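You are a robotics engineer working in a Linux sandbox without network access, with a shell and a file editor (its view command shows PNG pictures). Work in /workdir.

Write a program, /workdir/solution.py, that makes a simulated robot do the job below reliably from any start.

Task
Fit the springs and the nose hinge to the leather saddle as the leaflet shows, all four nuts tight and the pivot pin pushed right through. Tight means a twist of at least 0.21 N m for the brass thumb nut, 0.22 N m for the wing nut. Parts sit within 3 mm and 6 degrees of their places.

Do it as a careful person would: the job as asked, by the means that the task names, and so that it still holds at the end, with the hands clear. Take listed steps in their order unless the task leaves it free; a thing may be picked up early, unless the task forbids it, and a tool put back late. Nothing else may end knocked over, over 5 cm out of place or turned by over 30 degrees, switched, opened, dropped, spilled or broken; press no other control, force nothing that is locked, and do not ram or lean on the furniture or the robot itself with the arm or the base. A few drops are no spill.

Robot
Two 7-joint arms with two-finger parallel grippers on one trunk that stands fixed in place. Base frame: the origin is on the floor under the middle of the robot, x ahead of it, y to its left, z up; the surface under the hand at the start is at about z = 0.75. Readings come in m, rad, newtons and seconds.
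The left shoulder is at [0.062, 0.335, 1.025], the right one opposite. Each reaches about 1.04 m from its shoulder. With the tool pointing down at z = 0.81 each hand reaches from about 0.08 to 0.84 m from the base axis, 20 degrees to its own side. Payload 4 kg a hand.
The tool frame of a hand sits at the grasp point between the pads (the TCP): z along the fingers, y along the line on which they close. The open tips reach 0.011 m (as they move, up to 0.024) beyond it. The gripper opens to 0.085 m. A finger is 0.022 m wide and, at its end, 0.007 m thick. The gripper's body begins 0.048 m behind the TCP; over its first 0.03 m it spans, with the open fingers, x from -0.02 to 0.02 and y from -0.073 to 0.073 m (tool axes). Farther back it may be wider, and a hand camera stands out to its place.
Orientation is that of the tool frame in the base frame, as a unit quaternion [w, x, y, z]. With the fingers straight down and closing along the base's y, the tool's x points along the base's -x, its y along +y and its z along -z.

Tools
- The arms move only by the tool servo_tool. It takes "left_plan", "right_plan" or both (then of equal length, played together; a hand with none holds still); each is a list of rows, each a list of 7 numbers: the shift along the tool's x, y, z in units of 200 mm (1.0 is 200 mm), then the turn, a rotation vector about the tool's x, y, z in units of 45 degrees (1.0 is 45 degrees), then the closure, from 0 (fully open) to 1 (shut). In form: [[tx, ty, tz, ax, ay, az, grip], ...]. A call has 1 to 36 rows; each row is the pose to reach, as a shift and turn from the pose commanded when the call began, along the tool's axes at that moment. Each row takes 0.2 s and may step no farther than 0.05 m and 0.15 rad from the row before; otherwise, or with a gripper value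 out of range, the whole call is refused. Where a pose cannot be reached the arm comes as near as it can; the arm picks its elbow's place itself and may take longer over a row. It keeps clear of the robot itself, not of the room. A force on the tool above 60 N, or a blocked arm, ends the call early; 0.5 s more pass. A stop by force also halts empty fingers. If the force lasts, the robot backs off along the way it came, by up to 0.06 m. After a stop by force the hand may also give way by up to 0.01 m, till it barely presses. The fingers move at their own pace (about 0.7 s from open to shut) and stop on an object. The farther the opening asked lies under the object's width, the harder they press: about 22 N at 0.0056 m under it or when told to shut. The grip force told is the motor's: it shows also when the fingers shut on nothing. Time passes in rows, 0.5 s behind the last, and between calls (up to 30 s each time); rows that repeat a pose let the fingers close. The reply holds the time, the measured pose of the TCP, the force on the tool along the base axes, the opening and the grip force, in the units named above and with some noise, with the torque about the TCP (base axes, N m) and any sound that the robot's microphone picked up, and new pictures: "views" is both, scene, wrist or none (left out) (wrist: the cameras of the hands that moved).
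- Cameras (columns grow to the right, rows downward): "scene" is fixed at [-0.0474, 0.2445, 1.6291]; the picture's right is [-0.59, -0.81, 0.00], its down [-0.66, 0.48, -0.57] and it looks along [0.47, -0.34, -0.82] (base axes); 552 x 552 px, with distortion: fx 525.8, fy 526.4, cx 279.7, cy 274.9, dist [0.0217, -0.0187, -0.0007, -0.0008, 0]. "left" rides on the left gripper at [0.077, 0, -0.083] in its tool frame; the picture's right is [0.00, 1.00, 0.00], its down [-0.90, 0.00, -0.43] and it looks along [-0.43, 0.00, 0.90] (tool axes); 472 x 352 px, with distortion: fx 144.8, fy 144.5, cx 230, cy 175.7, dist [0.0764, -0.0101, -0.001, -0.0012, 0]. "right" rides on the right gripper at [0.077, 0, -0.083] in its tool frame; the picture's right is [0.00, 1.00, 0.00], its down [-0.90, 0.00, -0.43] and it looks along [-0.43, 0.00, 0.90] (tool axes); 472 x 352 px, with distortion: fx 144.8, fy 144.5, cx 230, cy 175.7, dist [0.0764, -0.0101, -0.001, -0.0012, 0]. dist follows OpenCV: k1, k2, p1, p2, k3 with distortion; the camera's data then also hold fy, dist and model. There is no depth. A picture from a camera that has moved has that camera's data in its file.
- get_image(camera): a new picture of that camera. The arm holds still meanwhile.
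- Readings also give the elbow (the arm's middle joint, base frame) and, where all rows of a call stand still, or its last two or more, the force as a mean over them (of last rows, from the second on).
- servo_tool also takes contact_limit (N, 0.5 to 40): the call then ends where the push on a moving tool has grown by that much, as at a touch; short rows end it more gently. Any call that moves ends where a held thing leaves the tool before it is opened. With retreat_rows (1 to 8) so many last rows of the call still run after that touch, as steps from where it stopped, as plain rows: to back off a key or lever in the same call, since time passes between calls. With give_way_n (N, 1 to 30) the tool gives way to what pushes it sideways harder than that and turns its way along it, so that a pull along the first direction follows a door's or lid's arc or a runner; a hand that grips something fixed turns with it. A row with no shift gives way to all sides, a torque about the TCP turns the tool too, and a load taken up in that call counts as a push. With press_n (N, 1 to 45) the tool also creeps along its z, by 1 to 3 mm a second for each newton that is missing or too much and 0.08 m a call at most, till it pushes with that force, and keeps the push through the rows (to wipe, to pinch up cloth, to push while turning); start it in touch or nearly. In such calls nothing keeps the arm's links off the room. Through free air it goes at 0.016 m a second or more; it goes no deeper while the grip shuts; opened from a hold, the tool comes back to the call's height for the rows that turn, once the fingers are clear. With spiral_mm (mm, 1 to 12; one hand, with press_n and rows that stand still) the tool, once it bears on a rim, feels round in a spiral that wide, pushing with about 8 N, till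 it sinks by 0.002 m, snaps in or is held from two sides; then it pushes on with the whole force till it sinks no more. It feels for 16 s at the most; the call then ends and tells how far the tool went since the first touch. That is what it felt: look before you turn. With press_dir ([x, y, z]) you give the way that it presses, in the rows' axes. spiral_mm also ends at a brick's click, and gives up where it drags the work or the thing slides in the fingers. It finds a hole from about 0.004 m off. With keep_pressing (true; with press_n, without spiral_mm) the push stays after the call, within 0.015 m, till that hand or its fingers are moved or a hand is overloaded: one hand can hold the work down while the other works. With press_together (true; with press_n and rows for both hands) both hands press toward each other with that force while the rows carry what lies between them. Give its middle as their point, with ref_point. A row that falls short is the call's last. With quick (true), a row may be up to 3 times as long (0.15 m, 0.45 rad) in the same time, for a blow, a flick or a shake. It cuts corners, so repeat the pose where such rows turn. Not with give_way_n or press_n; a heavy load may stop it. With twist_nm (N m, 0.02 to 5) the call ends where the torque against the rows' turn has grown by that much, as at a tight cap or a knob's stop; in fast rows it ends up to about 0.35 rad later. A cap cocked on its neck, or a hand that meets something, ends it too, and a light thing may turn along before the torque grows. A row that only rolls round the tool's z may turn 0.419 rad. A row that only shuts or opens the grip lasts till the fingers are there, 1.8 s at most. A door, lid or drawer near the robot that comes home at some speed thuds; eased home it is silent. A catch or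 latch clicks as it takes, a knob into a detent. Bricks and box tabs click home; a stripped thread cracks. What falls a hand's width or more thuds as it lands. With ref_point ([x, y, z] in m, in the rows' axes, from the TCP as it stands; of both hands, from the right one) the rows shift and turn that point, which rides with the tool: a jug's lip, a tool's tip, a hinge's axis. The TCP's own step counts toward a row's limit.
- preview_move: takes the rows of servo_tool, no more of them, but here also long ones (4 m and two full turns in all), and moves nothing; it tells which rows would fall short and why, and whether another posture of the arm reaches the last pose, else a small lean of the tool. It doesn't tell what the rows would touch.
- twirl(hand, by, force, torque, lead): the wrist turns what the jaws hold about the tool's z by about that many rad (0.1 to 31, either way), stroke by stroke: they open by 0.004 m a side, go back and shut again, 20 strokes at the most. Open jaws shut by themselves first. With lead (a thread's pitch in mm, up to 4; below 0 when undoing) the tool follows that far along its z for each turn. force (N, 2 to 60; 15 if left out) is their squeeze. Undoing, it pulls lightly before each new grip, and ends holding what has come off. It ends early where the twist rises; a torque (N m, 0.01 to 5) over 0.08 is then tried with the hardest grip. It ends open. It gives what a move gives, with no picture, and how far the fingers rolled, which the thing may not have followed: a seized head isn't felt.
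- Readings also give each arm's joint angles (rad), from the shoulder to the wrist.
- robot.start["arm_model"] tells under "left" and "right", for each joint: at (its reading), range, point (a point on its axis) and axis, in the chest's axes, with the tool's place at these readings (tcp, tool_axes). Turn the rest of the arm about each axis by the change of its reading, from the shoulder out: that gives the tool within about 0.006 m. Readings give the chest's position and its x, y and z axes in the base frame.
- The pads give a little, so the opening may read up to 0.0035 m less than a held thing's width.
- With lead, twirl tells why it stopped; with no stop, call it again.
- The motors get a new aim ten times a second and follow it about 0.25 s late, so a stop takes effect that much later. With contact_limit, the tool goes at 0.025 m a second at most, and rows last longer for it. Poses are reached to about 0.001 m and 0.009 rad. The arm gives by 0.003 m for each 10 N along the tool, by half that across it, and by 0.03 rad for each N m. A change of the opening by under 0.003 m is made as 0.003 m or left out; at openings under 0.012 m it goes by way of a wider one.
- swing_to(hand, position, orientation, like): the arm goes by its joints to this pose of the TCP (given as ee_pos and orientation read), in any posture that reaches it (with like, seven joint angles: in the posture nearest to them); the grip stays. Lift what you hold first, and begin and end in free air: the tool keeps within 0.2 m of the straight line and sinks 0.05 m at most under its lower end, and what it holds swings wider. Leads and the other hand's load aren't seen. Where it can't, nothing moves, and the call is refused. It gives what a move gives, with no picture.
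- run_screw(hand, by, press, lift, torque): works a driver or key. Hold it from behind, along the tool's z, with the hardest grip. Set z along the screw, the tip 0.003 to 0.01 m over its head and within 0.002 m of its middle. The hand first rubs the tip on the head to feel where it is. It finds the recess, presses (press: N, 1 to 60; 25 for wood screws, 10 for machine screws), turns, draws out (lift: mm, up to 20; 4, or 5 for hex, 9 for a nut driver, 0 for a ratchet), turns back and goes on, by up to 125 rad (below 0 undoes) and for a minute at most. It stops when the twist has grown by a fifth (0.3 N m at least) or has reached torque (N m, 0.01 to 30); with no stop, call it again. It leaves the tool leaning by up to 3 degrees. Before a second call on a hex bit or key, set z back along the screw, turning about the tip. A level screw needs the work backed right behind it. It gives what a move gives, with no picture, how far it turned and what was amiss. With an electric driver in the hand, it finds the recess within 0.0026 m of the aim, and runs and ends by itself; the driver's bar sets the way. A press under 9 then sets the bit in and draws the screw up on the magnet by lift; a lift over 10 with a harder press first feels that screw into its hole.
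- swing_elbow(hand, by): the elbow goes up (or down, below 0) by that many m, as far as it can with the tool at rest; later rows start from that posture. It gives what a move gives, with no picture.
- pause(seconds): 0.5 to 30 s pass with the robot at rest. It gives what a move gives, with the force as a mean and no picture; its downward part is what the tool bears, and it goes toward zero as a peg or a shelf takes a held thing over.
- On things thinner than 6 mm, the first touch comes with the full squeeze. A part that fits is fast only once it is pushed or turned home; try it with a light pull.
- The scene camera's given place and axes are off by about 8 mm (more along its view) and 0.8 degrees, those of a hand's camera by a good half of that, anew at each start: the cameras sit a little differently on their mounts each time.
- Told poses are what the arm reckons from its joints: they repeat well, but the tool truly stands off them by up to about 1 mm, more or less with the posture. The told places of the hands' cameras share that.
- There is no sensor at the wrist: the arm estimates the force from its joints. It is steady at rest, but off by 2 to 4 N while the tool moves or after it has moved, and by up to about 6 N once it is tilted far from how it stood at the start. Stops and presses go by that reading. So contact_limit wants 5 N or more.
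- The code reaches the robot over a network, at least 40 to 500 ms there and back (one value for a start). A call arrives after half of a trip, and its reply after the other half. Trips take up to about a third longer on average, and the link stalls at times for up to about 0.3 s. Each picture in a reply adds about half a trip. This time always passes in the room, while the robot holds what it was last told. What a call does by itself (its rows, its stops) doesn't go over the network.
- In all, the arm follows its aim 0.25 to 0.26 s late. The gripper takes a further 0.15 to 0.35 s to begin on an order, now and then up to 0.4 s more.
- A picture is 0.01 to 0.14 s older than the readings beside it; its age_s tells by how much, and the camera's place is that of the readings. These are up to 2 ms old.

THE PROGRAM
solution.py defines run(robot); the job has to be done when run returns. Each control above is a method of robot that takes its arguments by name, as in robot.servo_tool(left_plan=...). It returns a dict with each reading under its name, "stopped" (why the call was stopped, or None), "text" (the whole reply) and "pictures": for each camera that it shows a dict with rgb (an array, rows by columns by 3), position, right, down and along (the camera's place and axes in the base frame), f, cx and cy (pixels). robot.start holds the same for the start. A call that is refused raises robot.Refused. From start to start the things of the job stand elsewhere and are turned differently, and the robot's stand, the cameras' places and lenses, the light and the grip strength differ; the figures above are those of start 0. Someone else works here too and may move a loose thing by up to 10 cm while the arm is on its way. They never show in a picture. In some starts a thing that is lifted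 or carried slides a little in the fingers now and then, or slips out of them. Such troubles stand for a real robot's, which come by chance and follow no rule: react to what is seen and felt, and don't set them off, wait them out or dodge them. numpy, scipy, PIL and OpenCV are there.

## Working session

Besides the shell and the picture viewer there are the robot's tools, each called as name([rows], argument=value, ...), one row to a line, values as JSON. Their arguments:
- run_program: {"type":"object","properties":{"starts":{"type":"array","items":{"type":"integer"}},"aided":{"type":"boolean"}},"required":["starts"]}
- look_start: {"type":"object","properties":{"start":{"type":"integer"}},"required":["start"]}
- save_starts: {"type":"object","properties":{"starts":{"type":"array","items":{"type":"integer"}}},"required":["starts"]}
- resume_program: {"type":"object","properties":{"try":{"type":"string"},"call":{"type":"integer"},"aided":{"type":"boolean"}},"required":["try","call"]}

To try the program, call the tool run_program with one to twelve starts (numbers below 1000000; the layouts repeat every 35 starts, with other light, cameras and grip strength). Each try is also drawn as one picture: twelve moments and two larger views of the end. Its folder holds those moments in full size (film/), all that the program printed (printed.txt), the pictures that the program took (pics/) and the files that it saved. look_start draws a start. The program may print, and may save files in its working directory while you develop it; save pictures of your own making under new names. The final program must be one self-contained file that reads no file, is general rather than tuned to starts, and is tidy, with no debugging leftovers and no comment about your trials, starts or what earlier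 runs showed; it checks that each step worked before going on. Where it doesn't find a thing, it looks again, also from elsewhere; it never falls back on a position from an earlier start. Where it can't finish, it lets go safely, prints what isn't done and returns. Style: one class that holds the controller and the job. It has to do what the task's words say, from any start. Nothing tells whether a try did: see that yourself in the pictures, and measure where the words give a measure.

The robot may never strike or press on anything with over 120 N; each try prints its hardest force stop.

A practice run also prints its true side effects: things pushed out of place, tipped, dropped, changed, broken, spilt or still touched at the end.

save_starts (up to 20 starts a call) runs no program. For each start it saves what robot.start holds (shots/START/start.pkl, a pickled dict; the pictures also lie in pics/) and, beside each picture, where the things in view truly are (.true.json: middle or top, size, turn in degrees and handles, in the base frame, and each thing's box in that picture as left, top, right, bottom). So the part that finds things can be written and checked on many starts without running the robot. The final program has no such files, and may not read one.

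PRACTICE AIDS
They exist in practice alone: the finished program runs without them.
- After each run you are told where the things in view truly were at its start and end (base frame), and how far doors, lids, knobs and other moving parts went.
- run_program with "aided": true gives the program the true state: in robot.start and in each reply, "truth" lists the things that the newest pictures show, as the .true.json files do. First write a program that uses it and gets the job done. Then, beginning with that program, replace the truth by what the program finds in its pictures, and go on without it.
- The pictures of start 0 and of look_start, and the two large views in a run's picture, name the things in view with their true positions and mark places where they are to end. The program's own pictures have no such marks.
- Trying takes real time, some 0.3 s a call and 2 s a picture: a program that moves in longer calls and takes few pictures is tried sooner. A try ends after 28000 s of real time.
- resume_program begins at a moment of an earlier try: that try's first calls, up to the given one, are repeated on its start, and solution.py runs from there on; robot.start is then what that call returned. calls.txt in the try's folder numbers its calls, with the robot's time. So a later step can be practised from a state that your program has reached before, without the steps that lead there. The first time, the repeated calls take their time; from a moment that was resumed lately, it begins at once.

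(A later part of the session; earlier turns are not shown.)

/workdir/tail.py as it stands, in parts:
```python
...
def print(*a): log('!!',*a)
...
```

View /workdir/runs/068_start423/film.png

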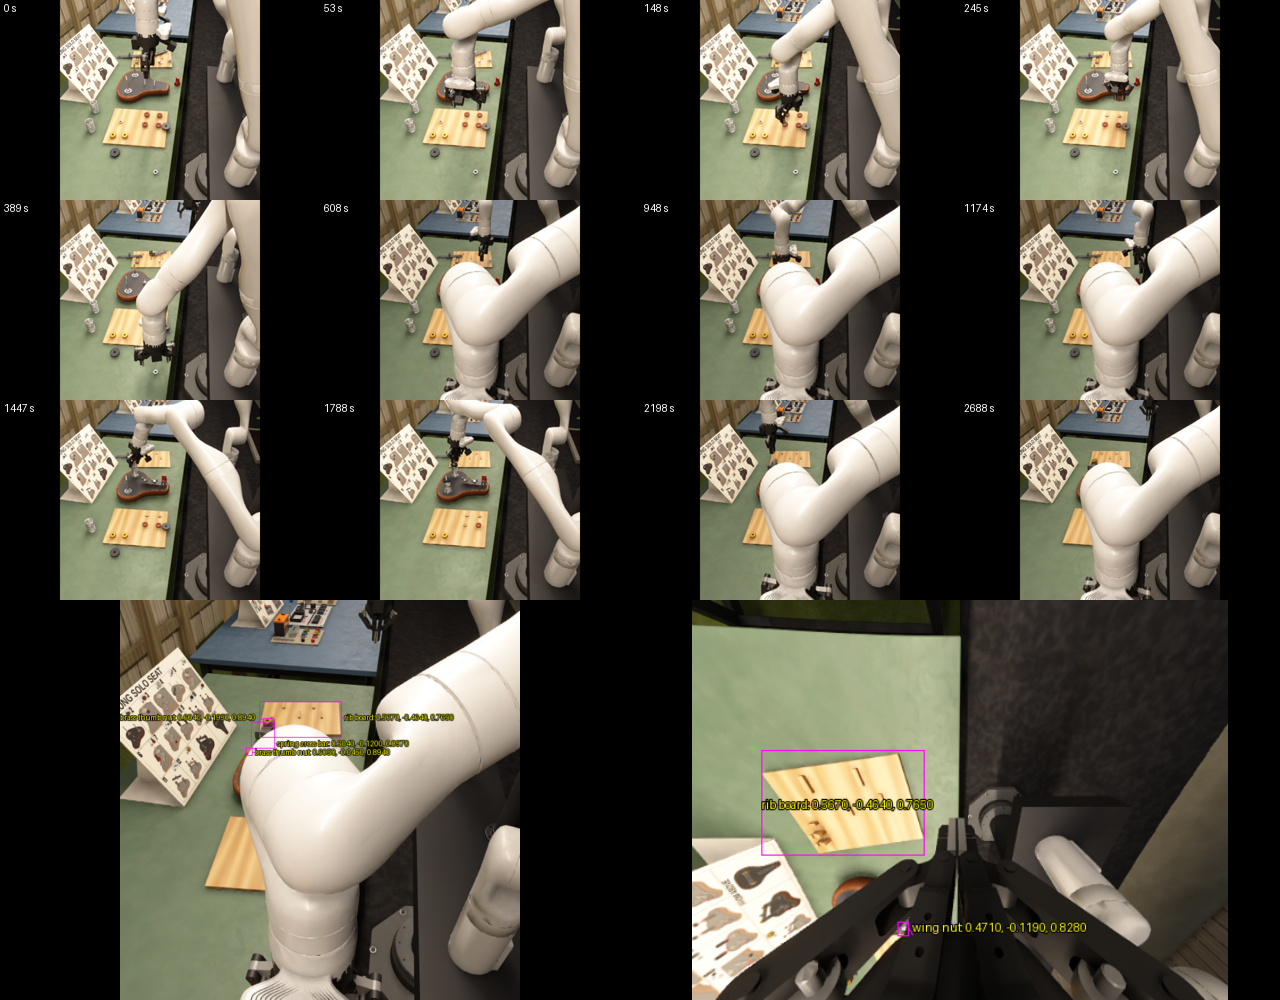

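```bash
cd /workdir && python3 - <<'E'
import glob,cv2,numpy as np
rows=[]
for s in (400,405,409,413,418,423,426,432):
    f=sorted(glob.glob(f'runs/068_start{s}/pics/*.png'),key=lambda p:int(p.split('/')[-1].split('_')[0]))
    print(s,len(f),f[-4:])
    ims=[cv2.imread(p) for p in f[-4:]]
    im=ims[-2].copy(); im=cv2.resize(im,(472,352)); cv2.putText(im,str(s),(5,20),0,0.7,(0,255,255),2); rows.append(im)
rows.append(np.zeros_like(rows[0]))
cv2.imwrite('v/a.png',np.vstack([np.hstack(rows[i:i+3]) for i in (0,3,6)]))
E
```

```text
400 171 ['runs/068_start400/pics/1121_right.png', 'runs/068_start400/pics/1124_right.png', 'runs/068_start400/pics/1127_right.png', 'runs/068_start400/pics/1137_right.png']
405 159 ['runs/068_start405/pics/1055_right.png', 'runs/068_start405/pics/1058_right.png', 'runs/068_start405/pics/1061_right.png', 'runs/068_start405/pics/1070_right.png']
409 143 ['runs/068_start409/pics/986_right.png', 'runs/068_start409/pics/989_right.png', 'runs/068_start409/pics/992_right.png', 'runs/068_start409/pics/1001_right.png']
413 141 ['runs/068_start413/pics/965_right.png', 'runs/068_start413/pics/968_right.png', 'runs/068_start413/pics/971_right.png', 'runs/068_start413/pics/980_right.png']
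418 144 ['runs/068_start418/pics/963_right.png', 'runs/068_start418/pics/966_right.png', 'runs/068_start418/pics/969_right.png', 'runs/068_start418/pics/978_right.png']
423 155 ['runs/068_start423/pics/1051_right.png', 'runs/068_start423/pics/1054_right.png', 'runs/068_start423/pics/1057_right.png', 'runs/068_start423/pics/1066_right.png']
426 148 ['runs/068_start426/pics/1143_right.png', 'runs/068_start426/pics/1146_right.png', 'runs/068_start426/pics/1149_right.png', 'runs/068_start426/pics/1159_right.png']
432 207 ['runs/068_start432/pics/1153_right.png', 'runs/068_start432/pics/1156_right.png', 'runs/068_start432/pics/1159_right.png', 'runs/068_start432/pics/1168_right.png']
```

View /workdir/v/a.png

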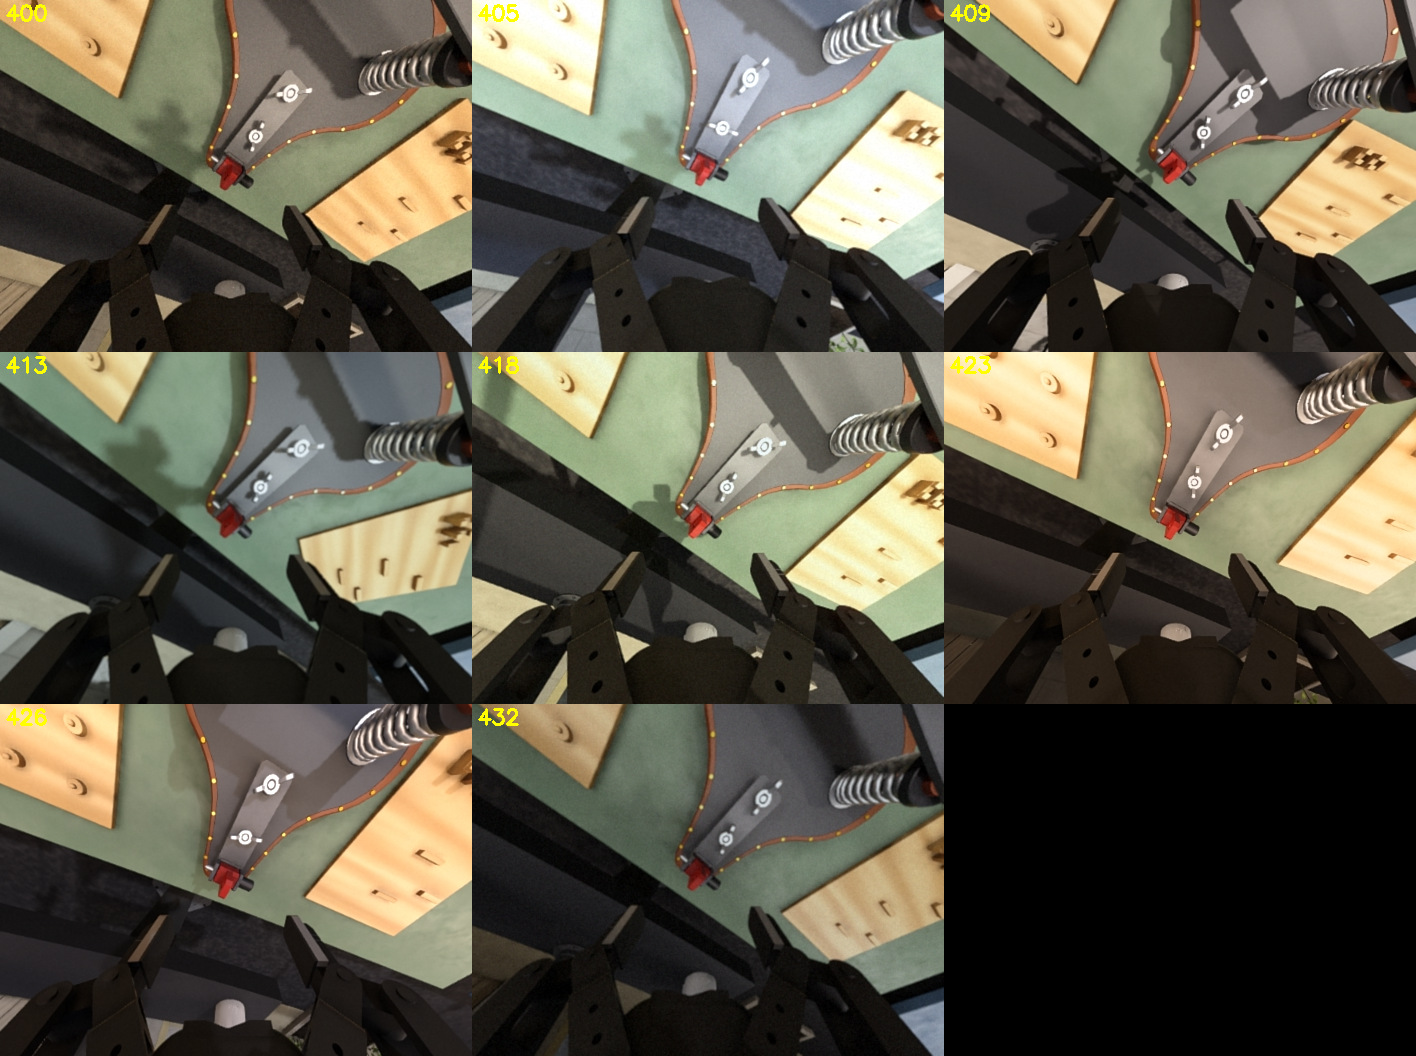

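```bash
cd /workdir; ls runs | grep -E "start(455|462|468|469|474|477|481|485)$"
```

```text
(no output)
```

run_program(starts=[455,462,468,469,474,477,481,485])

```text
start 455: the program ran to its end; ended at 2493 s after 981 calls; force stops 0; side effects: none; picture: runs/069_start455/film.png
truly, at the start (base frame, m): coil spring middle [0.655, 0.037, 0.769], turned -90.0 degrees; spring cup middle [0.761, 0.066, 0.757], turned -172.0 degrees; thick leather washer middle [0.44, 0.12, 0.77], turned -90.0 degrees; coil spring middle [0.565, 0.114, 0.794], turned 123.0 degrees; spring cup middle [0.299, 0.14, 0.757], turned 141.0 degrees; thick leather washer middle [0.44, 0.055, 0.77], turned -90.0 degrees; spring cross bar middle [0.473, -0.56, 0.783], turned -11.0 degrees; thick leather washer middle [0.375, 0.12, 0.77], turned -90.0 degrees; hinge spacer middle [0.511, 0.128, 0.765], turned 155.0 degrees; thick leather washer middle [0.375, 0.055, 0.77], turned -90.0 degrees; hinge spacer middle [0.726, 0.149, 0.755], turned 16.0 degrees; nose hinge middle [0.493, -0.477, 0.782], turned -86.0 degrees; pivot block middle [0.622, -0.35, 0.787], turned -1.0 degrees; pivot pin middle [0.623, -0.413, 0.78], turned -86.0 degrees; brass thumb nut middle [0.575, 0.197, 0.767], turned -90.0 degrees; brass thumb nut middle [0.507, 0.197, 0.767], turned -90.0 degrees
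truly, at the end (base frame, m): coil spring middle [0.554, -0.246, 0.833], turned 23.0 degrees; spring cup middle [0.554, -0.245, 0.868], turned -165.0 degrees; coil spring middle [0.554, -0.096, 0.833], turned 128.0 degrees; spring cup middle [0.554, -0.096, 0.868], turned 138.0 degrees; thick leather washer middle [0.476, -0.17, 0.799], turned -92.0 degrees; spring cross bar middle [0.555, -0.17, 0.897], turned -90.0 degrees; thick leather washer middle [0.419, -0.17, 0.799], turned -129.0 degrees; nose hinge middle [0.421, -0.171, 0.827], turned -91.0 degrees; pivot block middle [0.365, -0.169, 0.844], turned -91.0 degrees; pivot pin middle [0.365, -0.175, 0.828], turned -91.0 degrees; brass thumb nut middle [0.554, -0.245, 0.894], turned -130.0 degrees; brass thumb nut middle [0.554, -0.095, 0.894], turned -4.0 degrees; wing nut middle [0.476, -0.17, 0.828], turned -62.0 degrees; wing nut middle [0.42, -0.17, 0.828], turned -164.0 degrees; rib board middle [0.53, -0.464, 0.765], turned -85.0 degrees
All parts are fitted and all four nuts are tight.

start 462: the program ran to its end; ended at 2204 s after 925 calls; force stops 0; side effects: none; picture: runs/069_start462/film.png
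truly, at the start (base frame, m): coil spring middle [0.693, 0.142, 0.794], turned -88.0 degrees; spring cup middle [0.683, 0.407, 0.757], turned -22.0 degrees; thick leather washer middle [0.556, 0.203, 0.77], turned -88.0 degrees; coil spring middle [0.851, 0.169, 0.784], turned -160.0 degrees; spring cup middle [0.594, 0.424, 0.757], turned 67.0 degrees; thick leather washer middle [0.558, 0.138, 0.77], turned -88.0 degrees; spring cross bar middle [0.584, -0.536, 0.766], turned -1.0 degrees; thick leather washer middle [0.491, 0.201, 0.77], turned -88.0 degrees; hinge spacer middle [0.677, 0.24, 0.765], turned 2.0 degrees; thick leather washer middle [0.493, 0.136, 0.77], turned -88.0 degrees; hinge spacer middle [0.762, 0.202, 0.755], turned 94.0 degrees; nose hinge middle [0.62, -0.42, 0.782], turned -91.0 degrees; pivot block middle [0.533, -0.254, 0.777], turned 90.0 degrees; pivot pin middle [0.755, -0.367, 0.78], turned -91.0 degrees; brass thumb nut middle [0.689, 0.284, 0.767], turned -88.0 degrees; brass thumb nut middle [0.621, 0.282, 0.767], turned -88.0 degrees
truly, at the end (base frame, m): coil spring middle [0.706, -0.145, 0.833], turned -78.0 degrees; spring cup middle [0.705, -0.145, 0.868], turned -136.0 degrees; thick leather washer middle [0.706, -0.145, 0.878], turned -166.0 degrees; coil spring middle [0.704, 0.004, 0.833], turned -158.0 degrees; spring cup middle [0.704, 0.005, 0.868], turned 149.0 degrees; thick leather washer middle [0.627, -0.07, 0.799], turned -26.0 degrees; spring cross bar middle [0.705, -0.071, 0.897], turned 91.0 degrees; thick leather washer middle [0.571, -0.07, 0.799], turned -31.0 degrees; nose hinge middle [0.572, -0.071, 0.827], turned -90.0 degrees; pivot block middle [0.517, -0.071, 0.844], turned -91.0 degrees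; pivot pin middle [0.517, -0.076, 0.829], turned -91.0 degrees; brass thumb nut middle [0.705, -0.145, 0.894], turned 76.0 degrees; brass thumb nut middle [0.705, 0.005, 0.894], turned -125.0 degrees; wing nut middle [0.627, -0.07, 0.828], turned 156.0 degrees; wing nut middle [0.571, -0.071, 0.828], turned -57.0 degrees
All parts are fitted and all four nuts are tight.

start 468: the program ran to its end; ended at 2391 s after 1024 calls; force stops 0; side effects: none; picture: runs/069_start468/film.png
truly, at the start (base frame, m): coil spring middle [0.847, 0.183, 0.784], turned 5.0 degrees; spring cup middle [0.624, 0.463, 0.757], turned 81.0 degrees; thick leather washer middle [0.59, 0.27, 0.77], turned -90.0 degrees; coil spring middle [0.758, 0.285, 0.794], turned 58.0 degrees; spring cup middle [0.664, 0.209, 0.767], turned -4.0 degrees; thick leather washer middle [0.59, 0.205, 0.77], turned -90.0 degrees; spring cross bar middle [0.747, -0.465, 0.781], turned 160.0 degrees; thick leather washer middle [0.525, 0.27, 0.77], turned -90.0 degrees; hinge spacer middle [0.664, 0.263, 0.765], turned -91.0 degrees; thick leather washer middle [0.525, 0.205, 0.77], turned -90.0 degrees; hinge spacer middle [0.795, 0.398, 0.755], turned 154.0 degrees; nose hinge middle [0.616, -0.376, 0.782], turned -87.0 degrees; pivot block middle [0.679, -0.189, 0.777], turned -80.0 degrees; pivot pin middle [0.747, -0.314, 0.78], turned -87.0 degrees; brass thumb nut middle [0.715, 0.355, 0.767], turned 142.0 degrees; brass thumb nut middle [0.657, 0.347, 0.767], turned -90.0 degrees
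truly, at the end (base frame, m): coil spring middle [0.704, -0.095, 0.833], turned 0.0 degrees; spring cup middle [0.706, 0.056, 0.868], turned 87.0 degrees; coil spring middle [0.706, 0.056, 0.833], turned 59.0 degrees; spring cup middle [0.704, -0.095, 0.868], turned 30.0 degrees; thick leather washer middle [0.627, -0.018, 0.799], turned -97.0 degrees; spring cross bar middle [0.706, -0.019, 0.897], turned 90.0 degrees; thick leather washer middle [0.706, 0.056, 0.878], turned -82.0 degrees; thick leather washer middle [0.571, -0.017, 0.799], turned -96.0 degrees; hinge spacer middle [0.572, -0.017, 0.807], turned 127.0 degrees; nose hinge middle [0.573, -0.018, 0.827], turned -91.0 degrees; pivot block middle [0.517, -0.016, 0.844], turned 88.0 degrees; pivot pin middle [0.517, -0.021, 0.828], turned -91.0 degrees; brass thumb nut middle [0.706, 0.056, 0.894], turned 2.0 degrees; wing nut middle [0.627, -0.018, 0.828], turned -18.0 degrees; wing nut middle [0.571, -0.017, 0.828], turned -58.0 degrees
cross bar on the long studs: there is no way to take the cross bar.
cross bar on the long studs: the cross bar seems to have moved.
All parts are fitted and all four nuts are tight.

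start 469: the program ran to its end; ended at 2457 s after 1064 calls; force stops 0; side effects: none; picture: runs/069_start469/film.png
truly, at the start (base frame, m): coil spring middle [0.709, 0.121, 0.784], turned 161.0 degrees; spring cup middle [0.476, 0.331, 0.757], turned 106.0 degrees; thick leather washer middle [0.49, 0.17, 0.77], turned -90.0 degrees; coil spring middle [0.652, 0.181, 0.794], turned 5.0 degrees; spring cup middle [0.367, 0.218, 0.758], turned 178.0 degrees; thick leather washer middle [0.49, 0.105, 0.77], turned -90.0 degrees; spring cross bar middle [0.63, -0.539, 0.776], turned -78.0 degrees; thick leather washer middle [0.425, 0.17, 0.77], turned -90.0 degrees; hinge spacer middle [0.355, 0.145, 0.755], turned -153.0 degrees; thick leather washer middle [0.425, 0.105, 0.77], turned -90.0 degrees; hinge spacer middle [0.593, 0.342, 0.755], turned 54.0 degrees; nose hinge middle [0.49, -0.432, 0.782], turned -92.0 degrees; pivot block middle [0.84, -0.338, 0.777], turned 131.0 degrees; pivot pin middle [0.626, -0.382, 0.78], turned -92.0 degrees; brass thumb nut middle [0.625, 0.247, 0.767], turned -90.0 degrees; brass thumb nut middle [0.557, 0.247, 0.767], turned -90.0 degrees
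truly, at the end (base frame, m): coil spring middle [0.605, -0.045, 0.833], turned 165.0 degrees; spring cup middle [0.605, -0.045, 0.868], turned 110.0 degrees; coil spring middle [0.603, -0.195, 0.833], turned 14.0 degrees; spring cup middle [0.603, -0.195, 0.868], turned -93.0 degrees; thick leather washer middle [0.526, -0.119, 0.799], turned -133.0 degrees; spring cross bar middle [0.605, -0.121, 0.897], turned -91.0 degrees; thick leather washer middle [0.47, -0.117, 0.799], turned -130.0 degrees; nose hinge middle [0.471, -0.118, 0.827], turned -91.0 degrees; pivot block middle [0.416, -0.117, 0.844], turned -90.0 degrees; pivot pin middle [0.416, -0.122, 0.828], turned -91.0 degrees; brass thumb nut middle [0.603, -0.195, 0.894], turned -59.0 degrees; brass thumb nut middle [0.605, -0.045, 0.894], turned 26.0 degrees; wing nut middle [0.526, -0.119, 0.828], turned -16.0 degrees; wing nut middle [0.47, -0.118, 0.828], turned 19.0 degrees; rib board middle [0.525, -0.423, 0.765], turned -92.0 degrees
spring on the right long stud: the spring slipped out of the fingers.
spring on the left long stud: the spring slipped out of the fingers.
All parts are fitted and all four nuts are tight.

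start 474: the program crashed; ended at 1439 s after 687 calls; force stops 0; side effects: seat cup1 is still touched; picture: runs/069_start474/film.png
truly, at the start (base frame, m): coil spring middle [0.743, 0.076, 0.784], turned 103.0 degrees; spring cup middle [0.374, 0.227, 0.757], turned 128.0 degrees; thick leather washer middle [0.54, 0.17, 0.77], turned -90.0 degrees; coil spring middle [0.786, 0.182, 0.784], turned -75.0 degrees; spring cup middle [0.677, 0.187, 0.767], turned -117.0 degrees; thick leather washer middle [0.54, 0.105, 0.77], turned -90.0 degrees; spring cross bar middle [0.68, -0.492, 0.784], turned -172.0 degrees; thick leather washer middle [0.475, 0.17, 0.77], turned -90.0 degrees; hinge spacer middle [0.711, 0.347, 0.755], turned -127.0 degrees; thick leather washer middle [0.475, 0.105, 0.77], turned -90.0 degrees; hinge spacer middle [0.436, 0.141, 0.765], turned 80.0 degrees; nose hinge middle [0.516, -0.441, 0.78], turned -173.0 degrees; pivot block middle [0.612, -0.588, 0.777], turned 66.0 degrees; pivot pin middle [0.693, -0.352, 0.78], turned -81.0 degrees; brass thumb nut middle [0.675, 0.247, 0.767], turned -90.0 degrees; brass thumb nut middle [0.566, 0.244, 0.767], turned 129.0 degrees
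truly, at the end (base frame, m): coil spring middle [0.656, -0.196, 0.833], turned 104.0 degrees; spring cup middle [0.374, 0.227, 0.757], turned 128.0 degrees; thick leather washer middle [0.54, 0.17, 0.77], turned -90.0 degrees; coil spring middle [0.654, -0.046, 0.833], turned -81.0 degrees; spring cup middle [0.699, 0.076, 0.832], turned 115.0 degrees; thick leather washer middle [0.576, -0.121, 0.799], turned -112.0 degrees; spring cross bar middle [0.68, -0.491, 0.784], turned -173.0 degrees; thick leather washer middle [0.521, -0.121, 0.799], turned -85.0 degrees; hinge spacer middle [0.577, -0.121, 0.807], turned 58.0 degrees; nose hinge middle [0.522, -0.122, 0.827], turned -90.0 degrees; pivot block middle [0.467, -0.122, 0.844], turned 91.0 degrees; pivot pin middle [0.467, -0.127, 0.829], turned -90.0 degrees; brass thumb nut middle [0.675, 0.247, 0.767], turned -90.0 degrees; brass thumb nut middle [0.566, 0.244, 0.767], turned 128.0 degrees; wing nut middle [0.577, -0.121, 0.828], turned -7.0 degrees; wing nut middle [0.521, -0.121, 0.828], turned 112.0 degrees
nose hinge on the nose studs: the fingers did not close properly on the nose hinge.
nose hinge on the nose studs: the nose hinge seems to have moved.
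nose hinge on the nose studs: the saddle is not to be seen.
spring cup on the right long stud: the spring cup slipped out of the fingers.
spring cup on the right long stud: matmul: Input operand 0 does not have enough dimensions (has 0, gufunc core with signature (n?,k),(k,m?)->(n?,m?) requires 1).
Traceback (most recent call last):
  File "solution.py", line 2085, in fill
    self.advance(seat, attempt)
    ~~~~~~~~~~~~^^^^^^^^^^^^^^^
  File "solution.py", line 2077, in advance
    self.carry_out(plan)
    ~~~~~~~~~~~~~~^^^^^^
  File "solution.py", line 1776, in carry_out
    self.put_down(plan.arm, plan.goal)
    ~~~~~~~~~~~~~^^^^^^^^^^^^^^^^^^^^^
  File "solution.py", line 1834, in put_down
    self.travel(arm, raised(goal @ load.grasp, 0.03))
                            ~~~~~^~~~~~~~~~~~
ValueError: matmul: Input operand 0 does not have enough dimensions (has 0, gufunc core with signature (n?,k),(k,m?)->(n?,m?) requires 1)

During handling of the above exception, another exception occurred:

Traceback (most recent call last):
  File "solution.py", line 2110, in run
    SaddleFitter(robot).work()
    ~~~~~~~~~~~~~~~~~~~~~~~~^^
  File "solution.py", line 2099, in work
    self.fill(seat)
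    ~~~~~~~~~^^^^^^
  File "solution.py", line 2088, in fill
    self.withdraw()
    ~~~~~~~~~~~~~^^
  File "solution.py", line 2049, in withdraw
    self.lay_aside(arm)
    ~~~~~~~~~~~~~~^^^^^
  File "solution.py", line 1846, in lay_aside
    goals = [goal for attitude in (load.goal, origin) for goal in resting_goals(load.part.kind, attitude, spots)]
                                                                  ~~~~~~~~~~~~~^^^^^^^^^^^^^^^^^^^^^^^^^^^^^^^^^
  File "solution.py", line 1343, in resting_goals
    for spin in (0,) if part_kind.period == 360 or abs(attitude[2, 2]) > 0.999 else (0, 180):
                                                       ~~~~~~~~^^^^^^
TypeError: 'NoneType' object is not subscriptable

start 477: the program ran to its end; ended at 2306 s after 1044 calls; force stops 0; side effects: none; picture: runs/069_start477/film.png
truly, at the start (base frame, m): coil spring middle [0.739, 0.044, 0.794], turned 120.0 degrees; spring cup middle [0.642, 0.0, 0.762], turned -95.0 degrees; thick leather washer middle [0.572, 0.11, 0.77], turned -87.0 degrees; coil spring middle [0.87, 0.118, 0.784], turned 12.0 degrees; spring cup middle [0.662, 0.283, 0.757], turned -3.0 degrees; thick leather washer middle [0.575, 0.045, 0.77], turned -87.0 degrees; spring cross bar middle [0.661, -0.656, 0.771], turned -44.0 degrees; thick leather washer middle [0.507, 0.107, 0.77], turned -87.0 degrees; hinge spacer middle [0.445, -0.068, 0.755], turned -134.0 degrees; thick leather washer middle [0.51, 0.042, 0.77], turned -87.0 degrees; hinge spacer middle [0.807, 0.121, 0.755], turned 47.0 degrees; nose hinge middle [0.635, -0.49, 0.782], turned -106.0 degrees; pivot block middle [0.464, -0.437, 0.777], turned -58.0 degrees; pivot pin middle [0.779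, -0.475, 0.78], turned -106.0 degrees; brass thumb nut middle [0.703, 0.194, 0.767], turned -87.0 degrees; brass thumb nut middle [0.635, 0.19, 0.767], turned -87.0 degrees
truly, at the end (base frame, m): coil spring middle [0.705, -0.245, 0.833], turned 157.0 degrees; spring cup middle [0.704, -0.245, 0.868], turned -101.0 degrees; thick leather washer middle [0.704, -0.245, 0.878], turned -8.0 degrees; coil spring middle [0.706, -0.095, 0.833], turned -60.0 degrees; spring cup middle [0.706, -0.095, 0.868], turned 4.0 degrees; thick leather washer middle [0.627, -0.169, 0.799], turned -83.0 degrees; spring cross bar middle [0.705, -0.17, 0.897], turned -90.0 degrees; nose hinge middle [0.572, -0.168, 0.827], turned -92.0 degrees; pivot block middle [0.517, -0.167, 0.844], turned 90.0 degrees; pivot pin middle [0.517, -0.172, 0.828], turned -92.0 degrees; brass thumb nut middle [0.704, -0.245, 0.894], turned -121.0 degrees; brass thumb nut middle [0.706, -0.095, 0.894], turned -74.0 degrees; wing nut middle [0.571, -0.168, 0.828], turned -72.0 degrees; wing nut middle [0.627, -0.169, 0.828], turned 158.0 degrees; rib board middle [0.671, -0.49, 0.765], turned -106.0 degrees
wing nut on the front nose stud: the fingers did not close properly on the wing nut.
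wing nut on the front nose stud: the wing nut is no longer where it was.
All parts are fitted and all four nuts are tight.

start 481: the program ran to its end; ended at 2200 s after 922 calls; force stops 0; side effects: none; picture: runs/069_start481/film.png
truly, at the start (base frame, m): coil spring middle [0.831, 0.186, 0.784], turned -113.0 degrees; spring cup middle [0.836, 0.036, 0.757], turned 121.0 degrees; thick leather washer middle [0.59, 0.17, 0.77], turned -90.0 degrees; coil spring middle [0.725, 0.175, 0.794], turned -90.0 degrees; spring cup middle [0.578, 0.347, 0.757], turned 155.0 degrees; thick leather washer middle [0.59, 0.105, 0.77], turned -90.0 degrees; spring cross bar middle [0.687, -0.56, 0.766], turned 179.0 degrees; thick leather washer middle [0.525, 0.17, 0.77], turned -90.0 degrees; hinge spacer middle [0.621, 0.273, 0.765], turned -87.0 degrees; thick leather washer middle [0.525, 0.105, 0.77], turned -90.0 degrees; hinge spacer middle [0.535, 0.047, 0.755], turned 2.0 degrees; nose hinge middle [0.591, -0.435, 0.782], turned 108.0 degrees; pivot block middle [0.744, -0.45, 0.787], turned 165.0 degrees; pivot pin middle [0.74, -0.365, 0.78], turned -96.0 degrees; brass thumb nut middle [0.725, 0.247, 0.767], turned -90.0 degrees; brass thumb nut middle [0.657, 0.247, 0.767], turned -90.0 degrees
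truly, at the end (base frame, m): coil spring middle [0.704, -0.045, 0.833], turned -119.0 degrees; spring cup middle [0.702, -0.196, 0.868], turned 114.0 degrees; thick leather washer middle [0.702, -0.196, 0.878], turned -76.0 degrees; coil spring middle [0.701, -0.195, 0.833], turned -135.0 degrees; spring cup middle [0.703, -0.046, 0.868], turned 161.0 degrees; thick leather washer middle [0.625, -0.12, 0.799], turned -81.0 degrees; spring cross bar middle [0.703, -0.121, 0.897], turned 90.0 degrees; thick leather washer middle [0.703, -0.046, 0.878], turned -68.0 degrees; hinge spacer middle [0.569, -0.12, 0.807], turned -40.0 degrees; thick leather washer middle [0.57, -0.119, 0.799], turned -37.0 degrees; hinge spacer middle [0.625, -0.119, 0.807], turned -8.0 degrees; nose hinge middle [0.57, -0.119, 0.827], turned -92.0 degrees; pivot block middle [0.514, -0.117, 0.844], turned -92.0 degrees; pivot pin middle [0.514, -0.122, 0.829], turned -92.0 degrees; brass thumb nut middle [0.702, -0.196, 0.894], turned -174.0 degrees; brass thumb nut middle [0.704, -0.046, 0.894], turned 34.0 degrees
All parts are fitted and all four nuts are tight.

start 485: the program ran to its end; ended at 2081 s after 966 calls; force stops 0; side effects: none; picture: runs/069_start485/film.png
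truly, at the start (base frame, m): coil spring middle [0.578, 0.206, 0.794], turned 154.0 degrees; spring cup middle [0.374, 0.521, 0.757], turned 28.0 degrees; thick leather washer middle [0.417, 0.298, 0.77], turned -89.0 degrees; coil spring middle [0.576, 0.28, 0.794], turned 76.0 degrees; spring cup middle [0.689, 0.294, 0.757], turned -74.0 degrees; thick leather washer middle [0.418, 0.233, 0.77], turned -89.0 degrees; spring cross bar middle [0.466, -0.413, 0.766], turned -168.0 degrees; thick leather washer middle [0.352, 0.296, 0.77], turned -89.0 degrees; hinge spacer middle [0.663, 0.409, 0.755], turned -167.0 degrees; thick leather washer middle [0.354, 0.231, 0.77], turned -89.0 degrees; hinge spacer middle [0.308, 0.068, 0.755], turned -152.0 degrees; nose hinge middle [0.444, -0.268, 0.782], turned -88.0 degrees; pivot block middle [0.356, -0.222, 0.787], turned -105.0 degrees; pivot pin middle [0.577, -0.21, 0.78], turned -88.0 degrees; brass thumb nut middle [0.55, 0.378, 0.767], turned -89.0 degrees; brass thumb nut middle [0.482, 0.376, 0.767], turned -89.0 degrees
truly, at the end (base frame, m): coil spring middle [0.553, -0.045, 0.833], turned 149.0 degrees; spring cup middle [0.555, 0.105, 0.868], turned 26.0 degrees; coil spring middle [0.555, 0.104, 0.833], turned 82.0 degrees; spring cup middle [0.553, -0.044, 0.868], turned -37.0 degrees; thick leather washer middle [0.476, 0.031, 0.799], turned -84.0 degrees; spring cross bar middle [0.555, 0.03, 0.897], turned -90.0 degrees; thick leather washer middle [0.42, 0.031, 0.799], turned -76.0 degrees; nose hinge middle [0.421, 0.031, 0.827], turned -91.0 degrees; pivot block middle [0.366, 0.032, 0.844], turned -90.0 degrees; pivot pin middle [0.366, 0.026, 0.828], turned -91.0 degrees; brass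 thumb nut middle [0.553, -0.045, 0.894], turned -163.0 degrees; brass thumb nut middle [0.555, 0.105, 0.894], turned 28.0 degrees; wing nut middle [0.476, 0.031, 0.828], turned 141.0 degrees; wing nut middle [0.42, 0.031, 0.828], turned 26.0 degrees; peg board middle [0.452, 0.304, 0.76], turned -89.0 degrees; rib board middle [0.478, -0.257, 0.765], turned -88.0 degrees
wing nut on the front nose stud: the wing nut is no longer where it was.
All parts are fitted and all four nuts are tight.
```

```bash
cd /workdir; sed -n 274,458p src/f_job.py
```

```text
            raise RuntimeError('the saddle is not to be seen')
        for each in self.arms:
            each.saddle = saddle @ np.linalg.inv(before) @ each.saddle

    def locate(self, arm, part, spin):
        """Measures a part and its neighbours from close by; a part that is gone is first sought round its last place."""
        if part.lost:
            views = self.look_at(arm, np.r_[middle_of(part)[:2], TABLE], 0.2, spin)
            found = search_all(views, around(middle_of(part), 0.17), [part.kind], self.scene(arm, part))
            if not found or found[0].score < 0.25:
                self.things = [thing for thing in self.things if thing is not part]
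                raise RuntimeError(f'the {part.kind.name} is nowhere near its last place')
            part.pose, part.lost = found[0].pose, False
        views = self.look_at(arm, middle_of(part), 0.1, spin)
        for thing in self.things:
            near = np.linalg.norm(middle_of(thing) - middle_of(part)) < 0.1 + thing.kind.radius
            if near and thing is not part and (thing.kind.grips or thing.kind is BOARD) and not thing.lost:
                seen = fit(thing.kind, thing.pose, views, (2, 2, 1, 1, 1, 3) if thing.loose else (3, 3, 0.01, 0.01, 0.01, 1))
                thing.pose = seen.pose if seen.score > 0.2 else thing.pose
        others = self.scene(arm, part)
        lookalikes = [thing for thing in others if thing.kind.grips or thing.kind is LEAFLET]
        found = pinpoint(part, [masking(view, lookalikes) for view in views], others)
        if found.score < 0.2 or len(part.failed_picks) >= (3 if found.score < 0.35 else 6):
            part.lost, part.failed_picks = True, []
            self.decoys.append(thing_at(DECOY, shift(middle_of(part))))
            raise RuntimeError(f'the {part.kind.name} is no longer where it was')
        part.steady = part.doubted and np.linalg.norm(middle_of(found) - middle_of(part)) < 5 * MM
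        part.pose, part.doubted = found.pose, False

    def is_seated(self, arm, seat, views):
        """Whether pictures show a part at its seat. A flat part may hang a little askew on its stud till the nut comes down.

        One picture has to be clearer than several; a spacer, mirroring its washer, shows only faintly.
        """
        others = [thing for thing in self.scene(arm) if thing.kind.grips and not thing.loose]
        views = [masking(view, others) for view in views]
        goal = arm.saddle @ seat.pose
        seen = max((best_spin(seat.kind, goal @ shift(short * MM * Z), views, (1, 1, 2, 3, 3, 3))
                    for short in ((0, 6, 9, 12) if seat.kind is PIN else [0])), key=score_of)
        x, y, z = (apply(inverse(goal), middle_of(seen)) - seat.kind.middle) / MM
        least = (0.14 if seat.kind is SPACER else 0.24) * (1 if len(views) == 1 else 0.55)
        highest, steepest = (6, 10) if seat.kind in (WASHER, SPACER, CUP, BAR) else (3, 6)
        return (seen.score > least and np.hypot(x, y) < (5 if seat.kind is PIN else 3.2) and -3 < z < highest
                and angle_between(seen.pose[:3, 2], goal[:3, 2]) < steepest)

    def look_at_seat(self, seat, spin=0):
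        arm = seat.arm
        views = self.look_at(arm, apply(arm.saddle @ seat.pose, seat.kind.middle), 0.1, spin)
        self.track_saddle(arm, max(views, key=lambda view: len(rivets_seen(view, arm.saddle)[0])))
        return views

    def measure_clevis(self, spin):
        """Tightening turns the hinge a little on its studs; the seats in its clevis go along with it."""
        hinge, block, pin = (seat for seat in self.seats if seat.kind in (HINGE, BLOCK, PIN))
        arm = block.arm = self.arm_nearest((self.arms[0].saddle @ block.pose)[:3, 3])
        views = self.look_at_seat(block, spin)
        views = [masking(view, [thing for thing in self.scene(arm) if thing.kind is WING_NUT]) for view in views]
        pivot = arm.saddle @ shift(*np.mean(NOSE_STUDS, 0) * MM, 0)
        seen = max((fit(HINGE, pivot @ turn(Z, yaw) @ inverse(pivot) @ arm.saddle @ hinge.pose, views, (1, 1, 0.5, 0.3, 0.3, 1),
                        (1.5, 1.5, 1.5)) for yaw in range(-2, 3)), key=score_of)
        if seen.score < 0.2:
            raise RuntimeError('the hinge is not to be made out')
        change = slid(hinge.pose, step_between(arm.saddle @ hinge.pose, seen.pose)[[0, 1, 5]]) @ inverse(hinge.pose)
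        for seat in (hinge, block, pin):
            seat.pose = change @ seat.pose

    # ------------------------------------------------------------ handling parts

    def best_plan(self, part, goals_for, seat, favourite, ignored):
        plans = [plan_transfer(arm, part, goals_for(arm), self.scene(arm, part, *ignored), seat) for arm in self.arms]
        return min(filter(None, plans), key=lambda plan: plan.cost + 30 * (plan.arm is not favourite), default=None)

    def plan_for(self, part, seat, favourite, ignored=()):
        """A way to bring a part to its seat or, failing that, to lay it down so that it is handier or out of the way."""
        plan = seat and self.best_plan(part, lambda arm: seat_goals(arm, seat), seat, favourite, ignored)
        if plan:
            return plan
        others, upright = self.scene(favourite, part), stance(part.kind)
        able = [arm for arm in self.arms if seat and reaches_seat(arm, seat, self.scene(arm, part))] or self.arms
        halfway = [(turn(Y, 78), self.arms)] if part.pose[2, 2] < -0.3 and not part.kind.reversible else []
        for attitude, arms in ((upright, able), (upright, self.arms), *halfway, (part.pose, self.arms)):
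            if not plan:
                spots = free_spots(part.kind, others, self.outline, arms, middle_of(part), 0 if seat else 0.1)
                goals = handy_goals(part.kind, resting_goals(part.kind, attitude, spots), others, arms)
                plan = self.best_plan(part, lambda arm: goals, None, favourite, ignored)
        return plan

    def arm_nearest(self, point):
        return min(self.arms, key=lambda arm: np.linalg.norm(point - arm.shoulder))

    def prepare(self, part, seat, spin):
        """Looks at a part with the hand that is to take it, and plans; returns None if no hand can."""
        arm = self.arm_nearest(middle_of(part))
        plan = None if part.lost else self.plan_for(part, seat, arm)
        for _ in self.arms:
            arm = plan.arm if plan else arm
            self.locate(arm, part, spin)
            plan = self.plan_for(part, seat, arm)
            if not plan or plan.arm is arm:
                break
        return plan

    def free_up(self, part, seat, spin):
        """Moves the neighbour that keeps the hands from a part or, failing that, pushes the part into the open."""
        arm = self.arm_nearest(middle_of(part))
        neighbours = neighbours_of(part, self.scene(arm, part))
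        unhindered = neighbours and self.plan_for(part, seat, arm, neighbours)
        if unhindered:
            hand = hand_at(unhindered.hold.width + unhindered.spare).in_view
            plan = self.prepare(min(neighbours, key=lambda each: gap_to(hand, unhindered.pick, cloud_of([each]))), None, spin)
            if plan:
                return self.carry_out(plan)
        self.shove(arm, part)

    def shove(self, arm, part):
        """Pushes or tugs a part a little way over the table."""
        plan = plan_shove(arm, part, self.scene(arm, part), self.outline)
        if not plan:
            raise RuntimeError(f'there is no way to take the {part.kind.name}')
        self.make_room_for(arm)
        self.travel(arm, plan.pose @ shift(-0.06 * Z))
        self.set_opening(arm, plan.opening)
        short = self.push(arm, plan.pose, 2, stops=3)
        if short > 5 * MM:
            part.failed_picks.append(plan.pose)
            self.move(arm, plan.pose @ shift(-0.06 * Z), 10)
            raise RuntimeError(f'the fingers met something beside the {part.kind.name}')
        self.set_opening(arm, 0)
        if short > 0.5 * MM or plan.opening:
            self.move(arm, raised(arm.aim, MM))
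        short = self.push(arm, shift(plan.sweep) @ arm.aim, stops=6)
        self.set_opening(arm, plan.opening)
        self.move(arm, shift(0.03 * Z - 0.1 * plan.sweep) @ arm.aim, 5)
        part.pose = shift(max(SHOVE - short, 0) * unit(plan.sweep)) @ part.pose

    def carry_out(self, plan):
        self.make_room_for(plan.arm)
        self.take(plan)
        if plan.seat:
            self.fit_part(plan.arm)
        else:
            self.put_down(plan.arm, plan.goal)

    def take(self, plan):
        """Grips a part and lifts it. To get under the low wing of a rolled nut, the fingertips first feel for the ground."""
        arm, part, hold = plan.arm, plan.part, plan.hold
        out = way_out(plan.pick)
        self.travel(arm, shift(0.065 * out) @ plan.pick)
        self.set_opening(arm, hold.width + plan.spare)
        self.move(arm, shift(0.035 * out) @ plan.pick, 10)
        if not part.steady and has_moved(part, self.look(arm)):
            part.doubted = True
            raise RuntimeError(f'the {part.kind.name} seems to have moved')
        part.failed_picks.append(plan.pick)
        if self.push(arm, plan.pick, 2, stops=3) > 2 * MM:
            raise RuntimeError(f'the fingers met something beside the {part.kind.name}')
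        rolled = not hold.sure and abs(part.pose[2, 1]) > 0.12
        if rolled and lowest(hand_at(hold.width).pads, plan.pick) < foot_of(part) + 4 * MM:
            self.push(arm, raised(plan.pick, -6 * MM), 0.5)
            self.move(arm, raised(arm.aim, tip_reach(hold.width) - tip_reach(arm.opening) + 0.5 * MM))
        if not hold.least - 4 * MM < self.set_opening(arm, 0) < hold.width + 3 * MM:
            self.set_opening(arm, hold.width + plan.spare)
            raise RuntimeError(f'the fingers did not close properly on the {part.kind.name}')
        miss = step_between(plan.pick, self.measured(arm)) * [1, 0, 1, 0, 0, 0]
        plan.ideal, plan.grasp = plan.grasp, plan.grasp @ nudge(miss)
        arm.load, part.failed_picks = plan, []
        if part.kind is WASHER and part.pose[2, 2] > 0.99 and hover_gap(part, self.scene(arm)) > 4 * MM:
            self.things.append(thing_at(PEG, shift(*middle_of(part)[:2], TABLE)))
        self.lift_off(arm)

    def lift_off(self, arm):
        """Lifts a load. Near the table's edge it slants inward as soon as it can, so that it cannot fall to the floor."""
        start, out, width = arm.aim, way_out(arm.aim), self.reading(arm, 'grip_width')
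        inward, points = self.outline[:, 0].min() + VERGE - start[0, 3], cloud_of(self.scene(arm), start[:3, 3])
        for lift in np.r_[0:20:4, 20:90:15] * MM if inward > 0 else []:
            begin, end = shift(lift * out) @ start, shift(inward * X + max(lift, 0.035) * out) @ start
            if posture(arm, end) is not None and all(
                    room_round(pose, width, points, arm.load) > min(0.3 * (pose - start)[2, 3], 0.012)
                    for pose in line(begin, end, 8)):
                self.move(arm, begin, 7)
                return self.move(arm, end, 7)
        self.move(arm, shift(0.035 * out) @ start, 7)

    def let_go(self, arm):
        load, arm.load = arm.load, None
```

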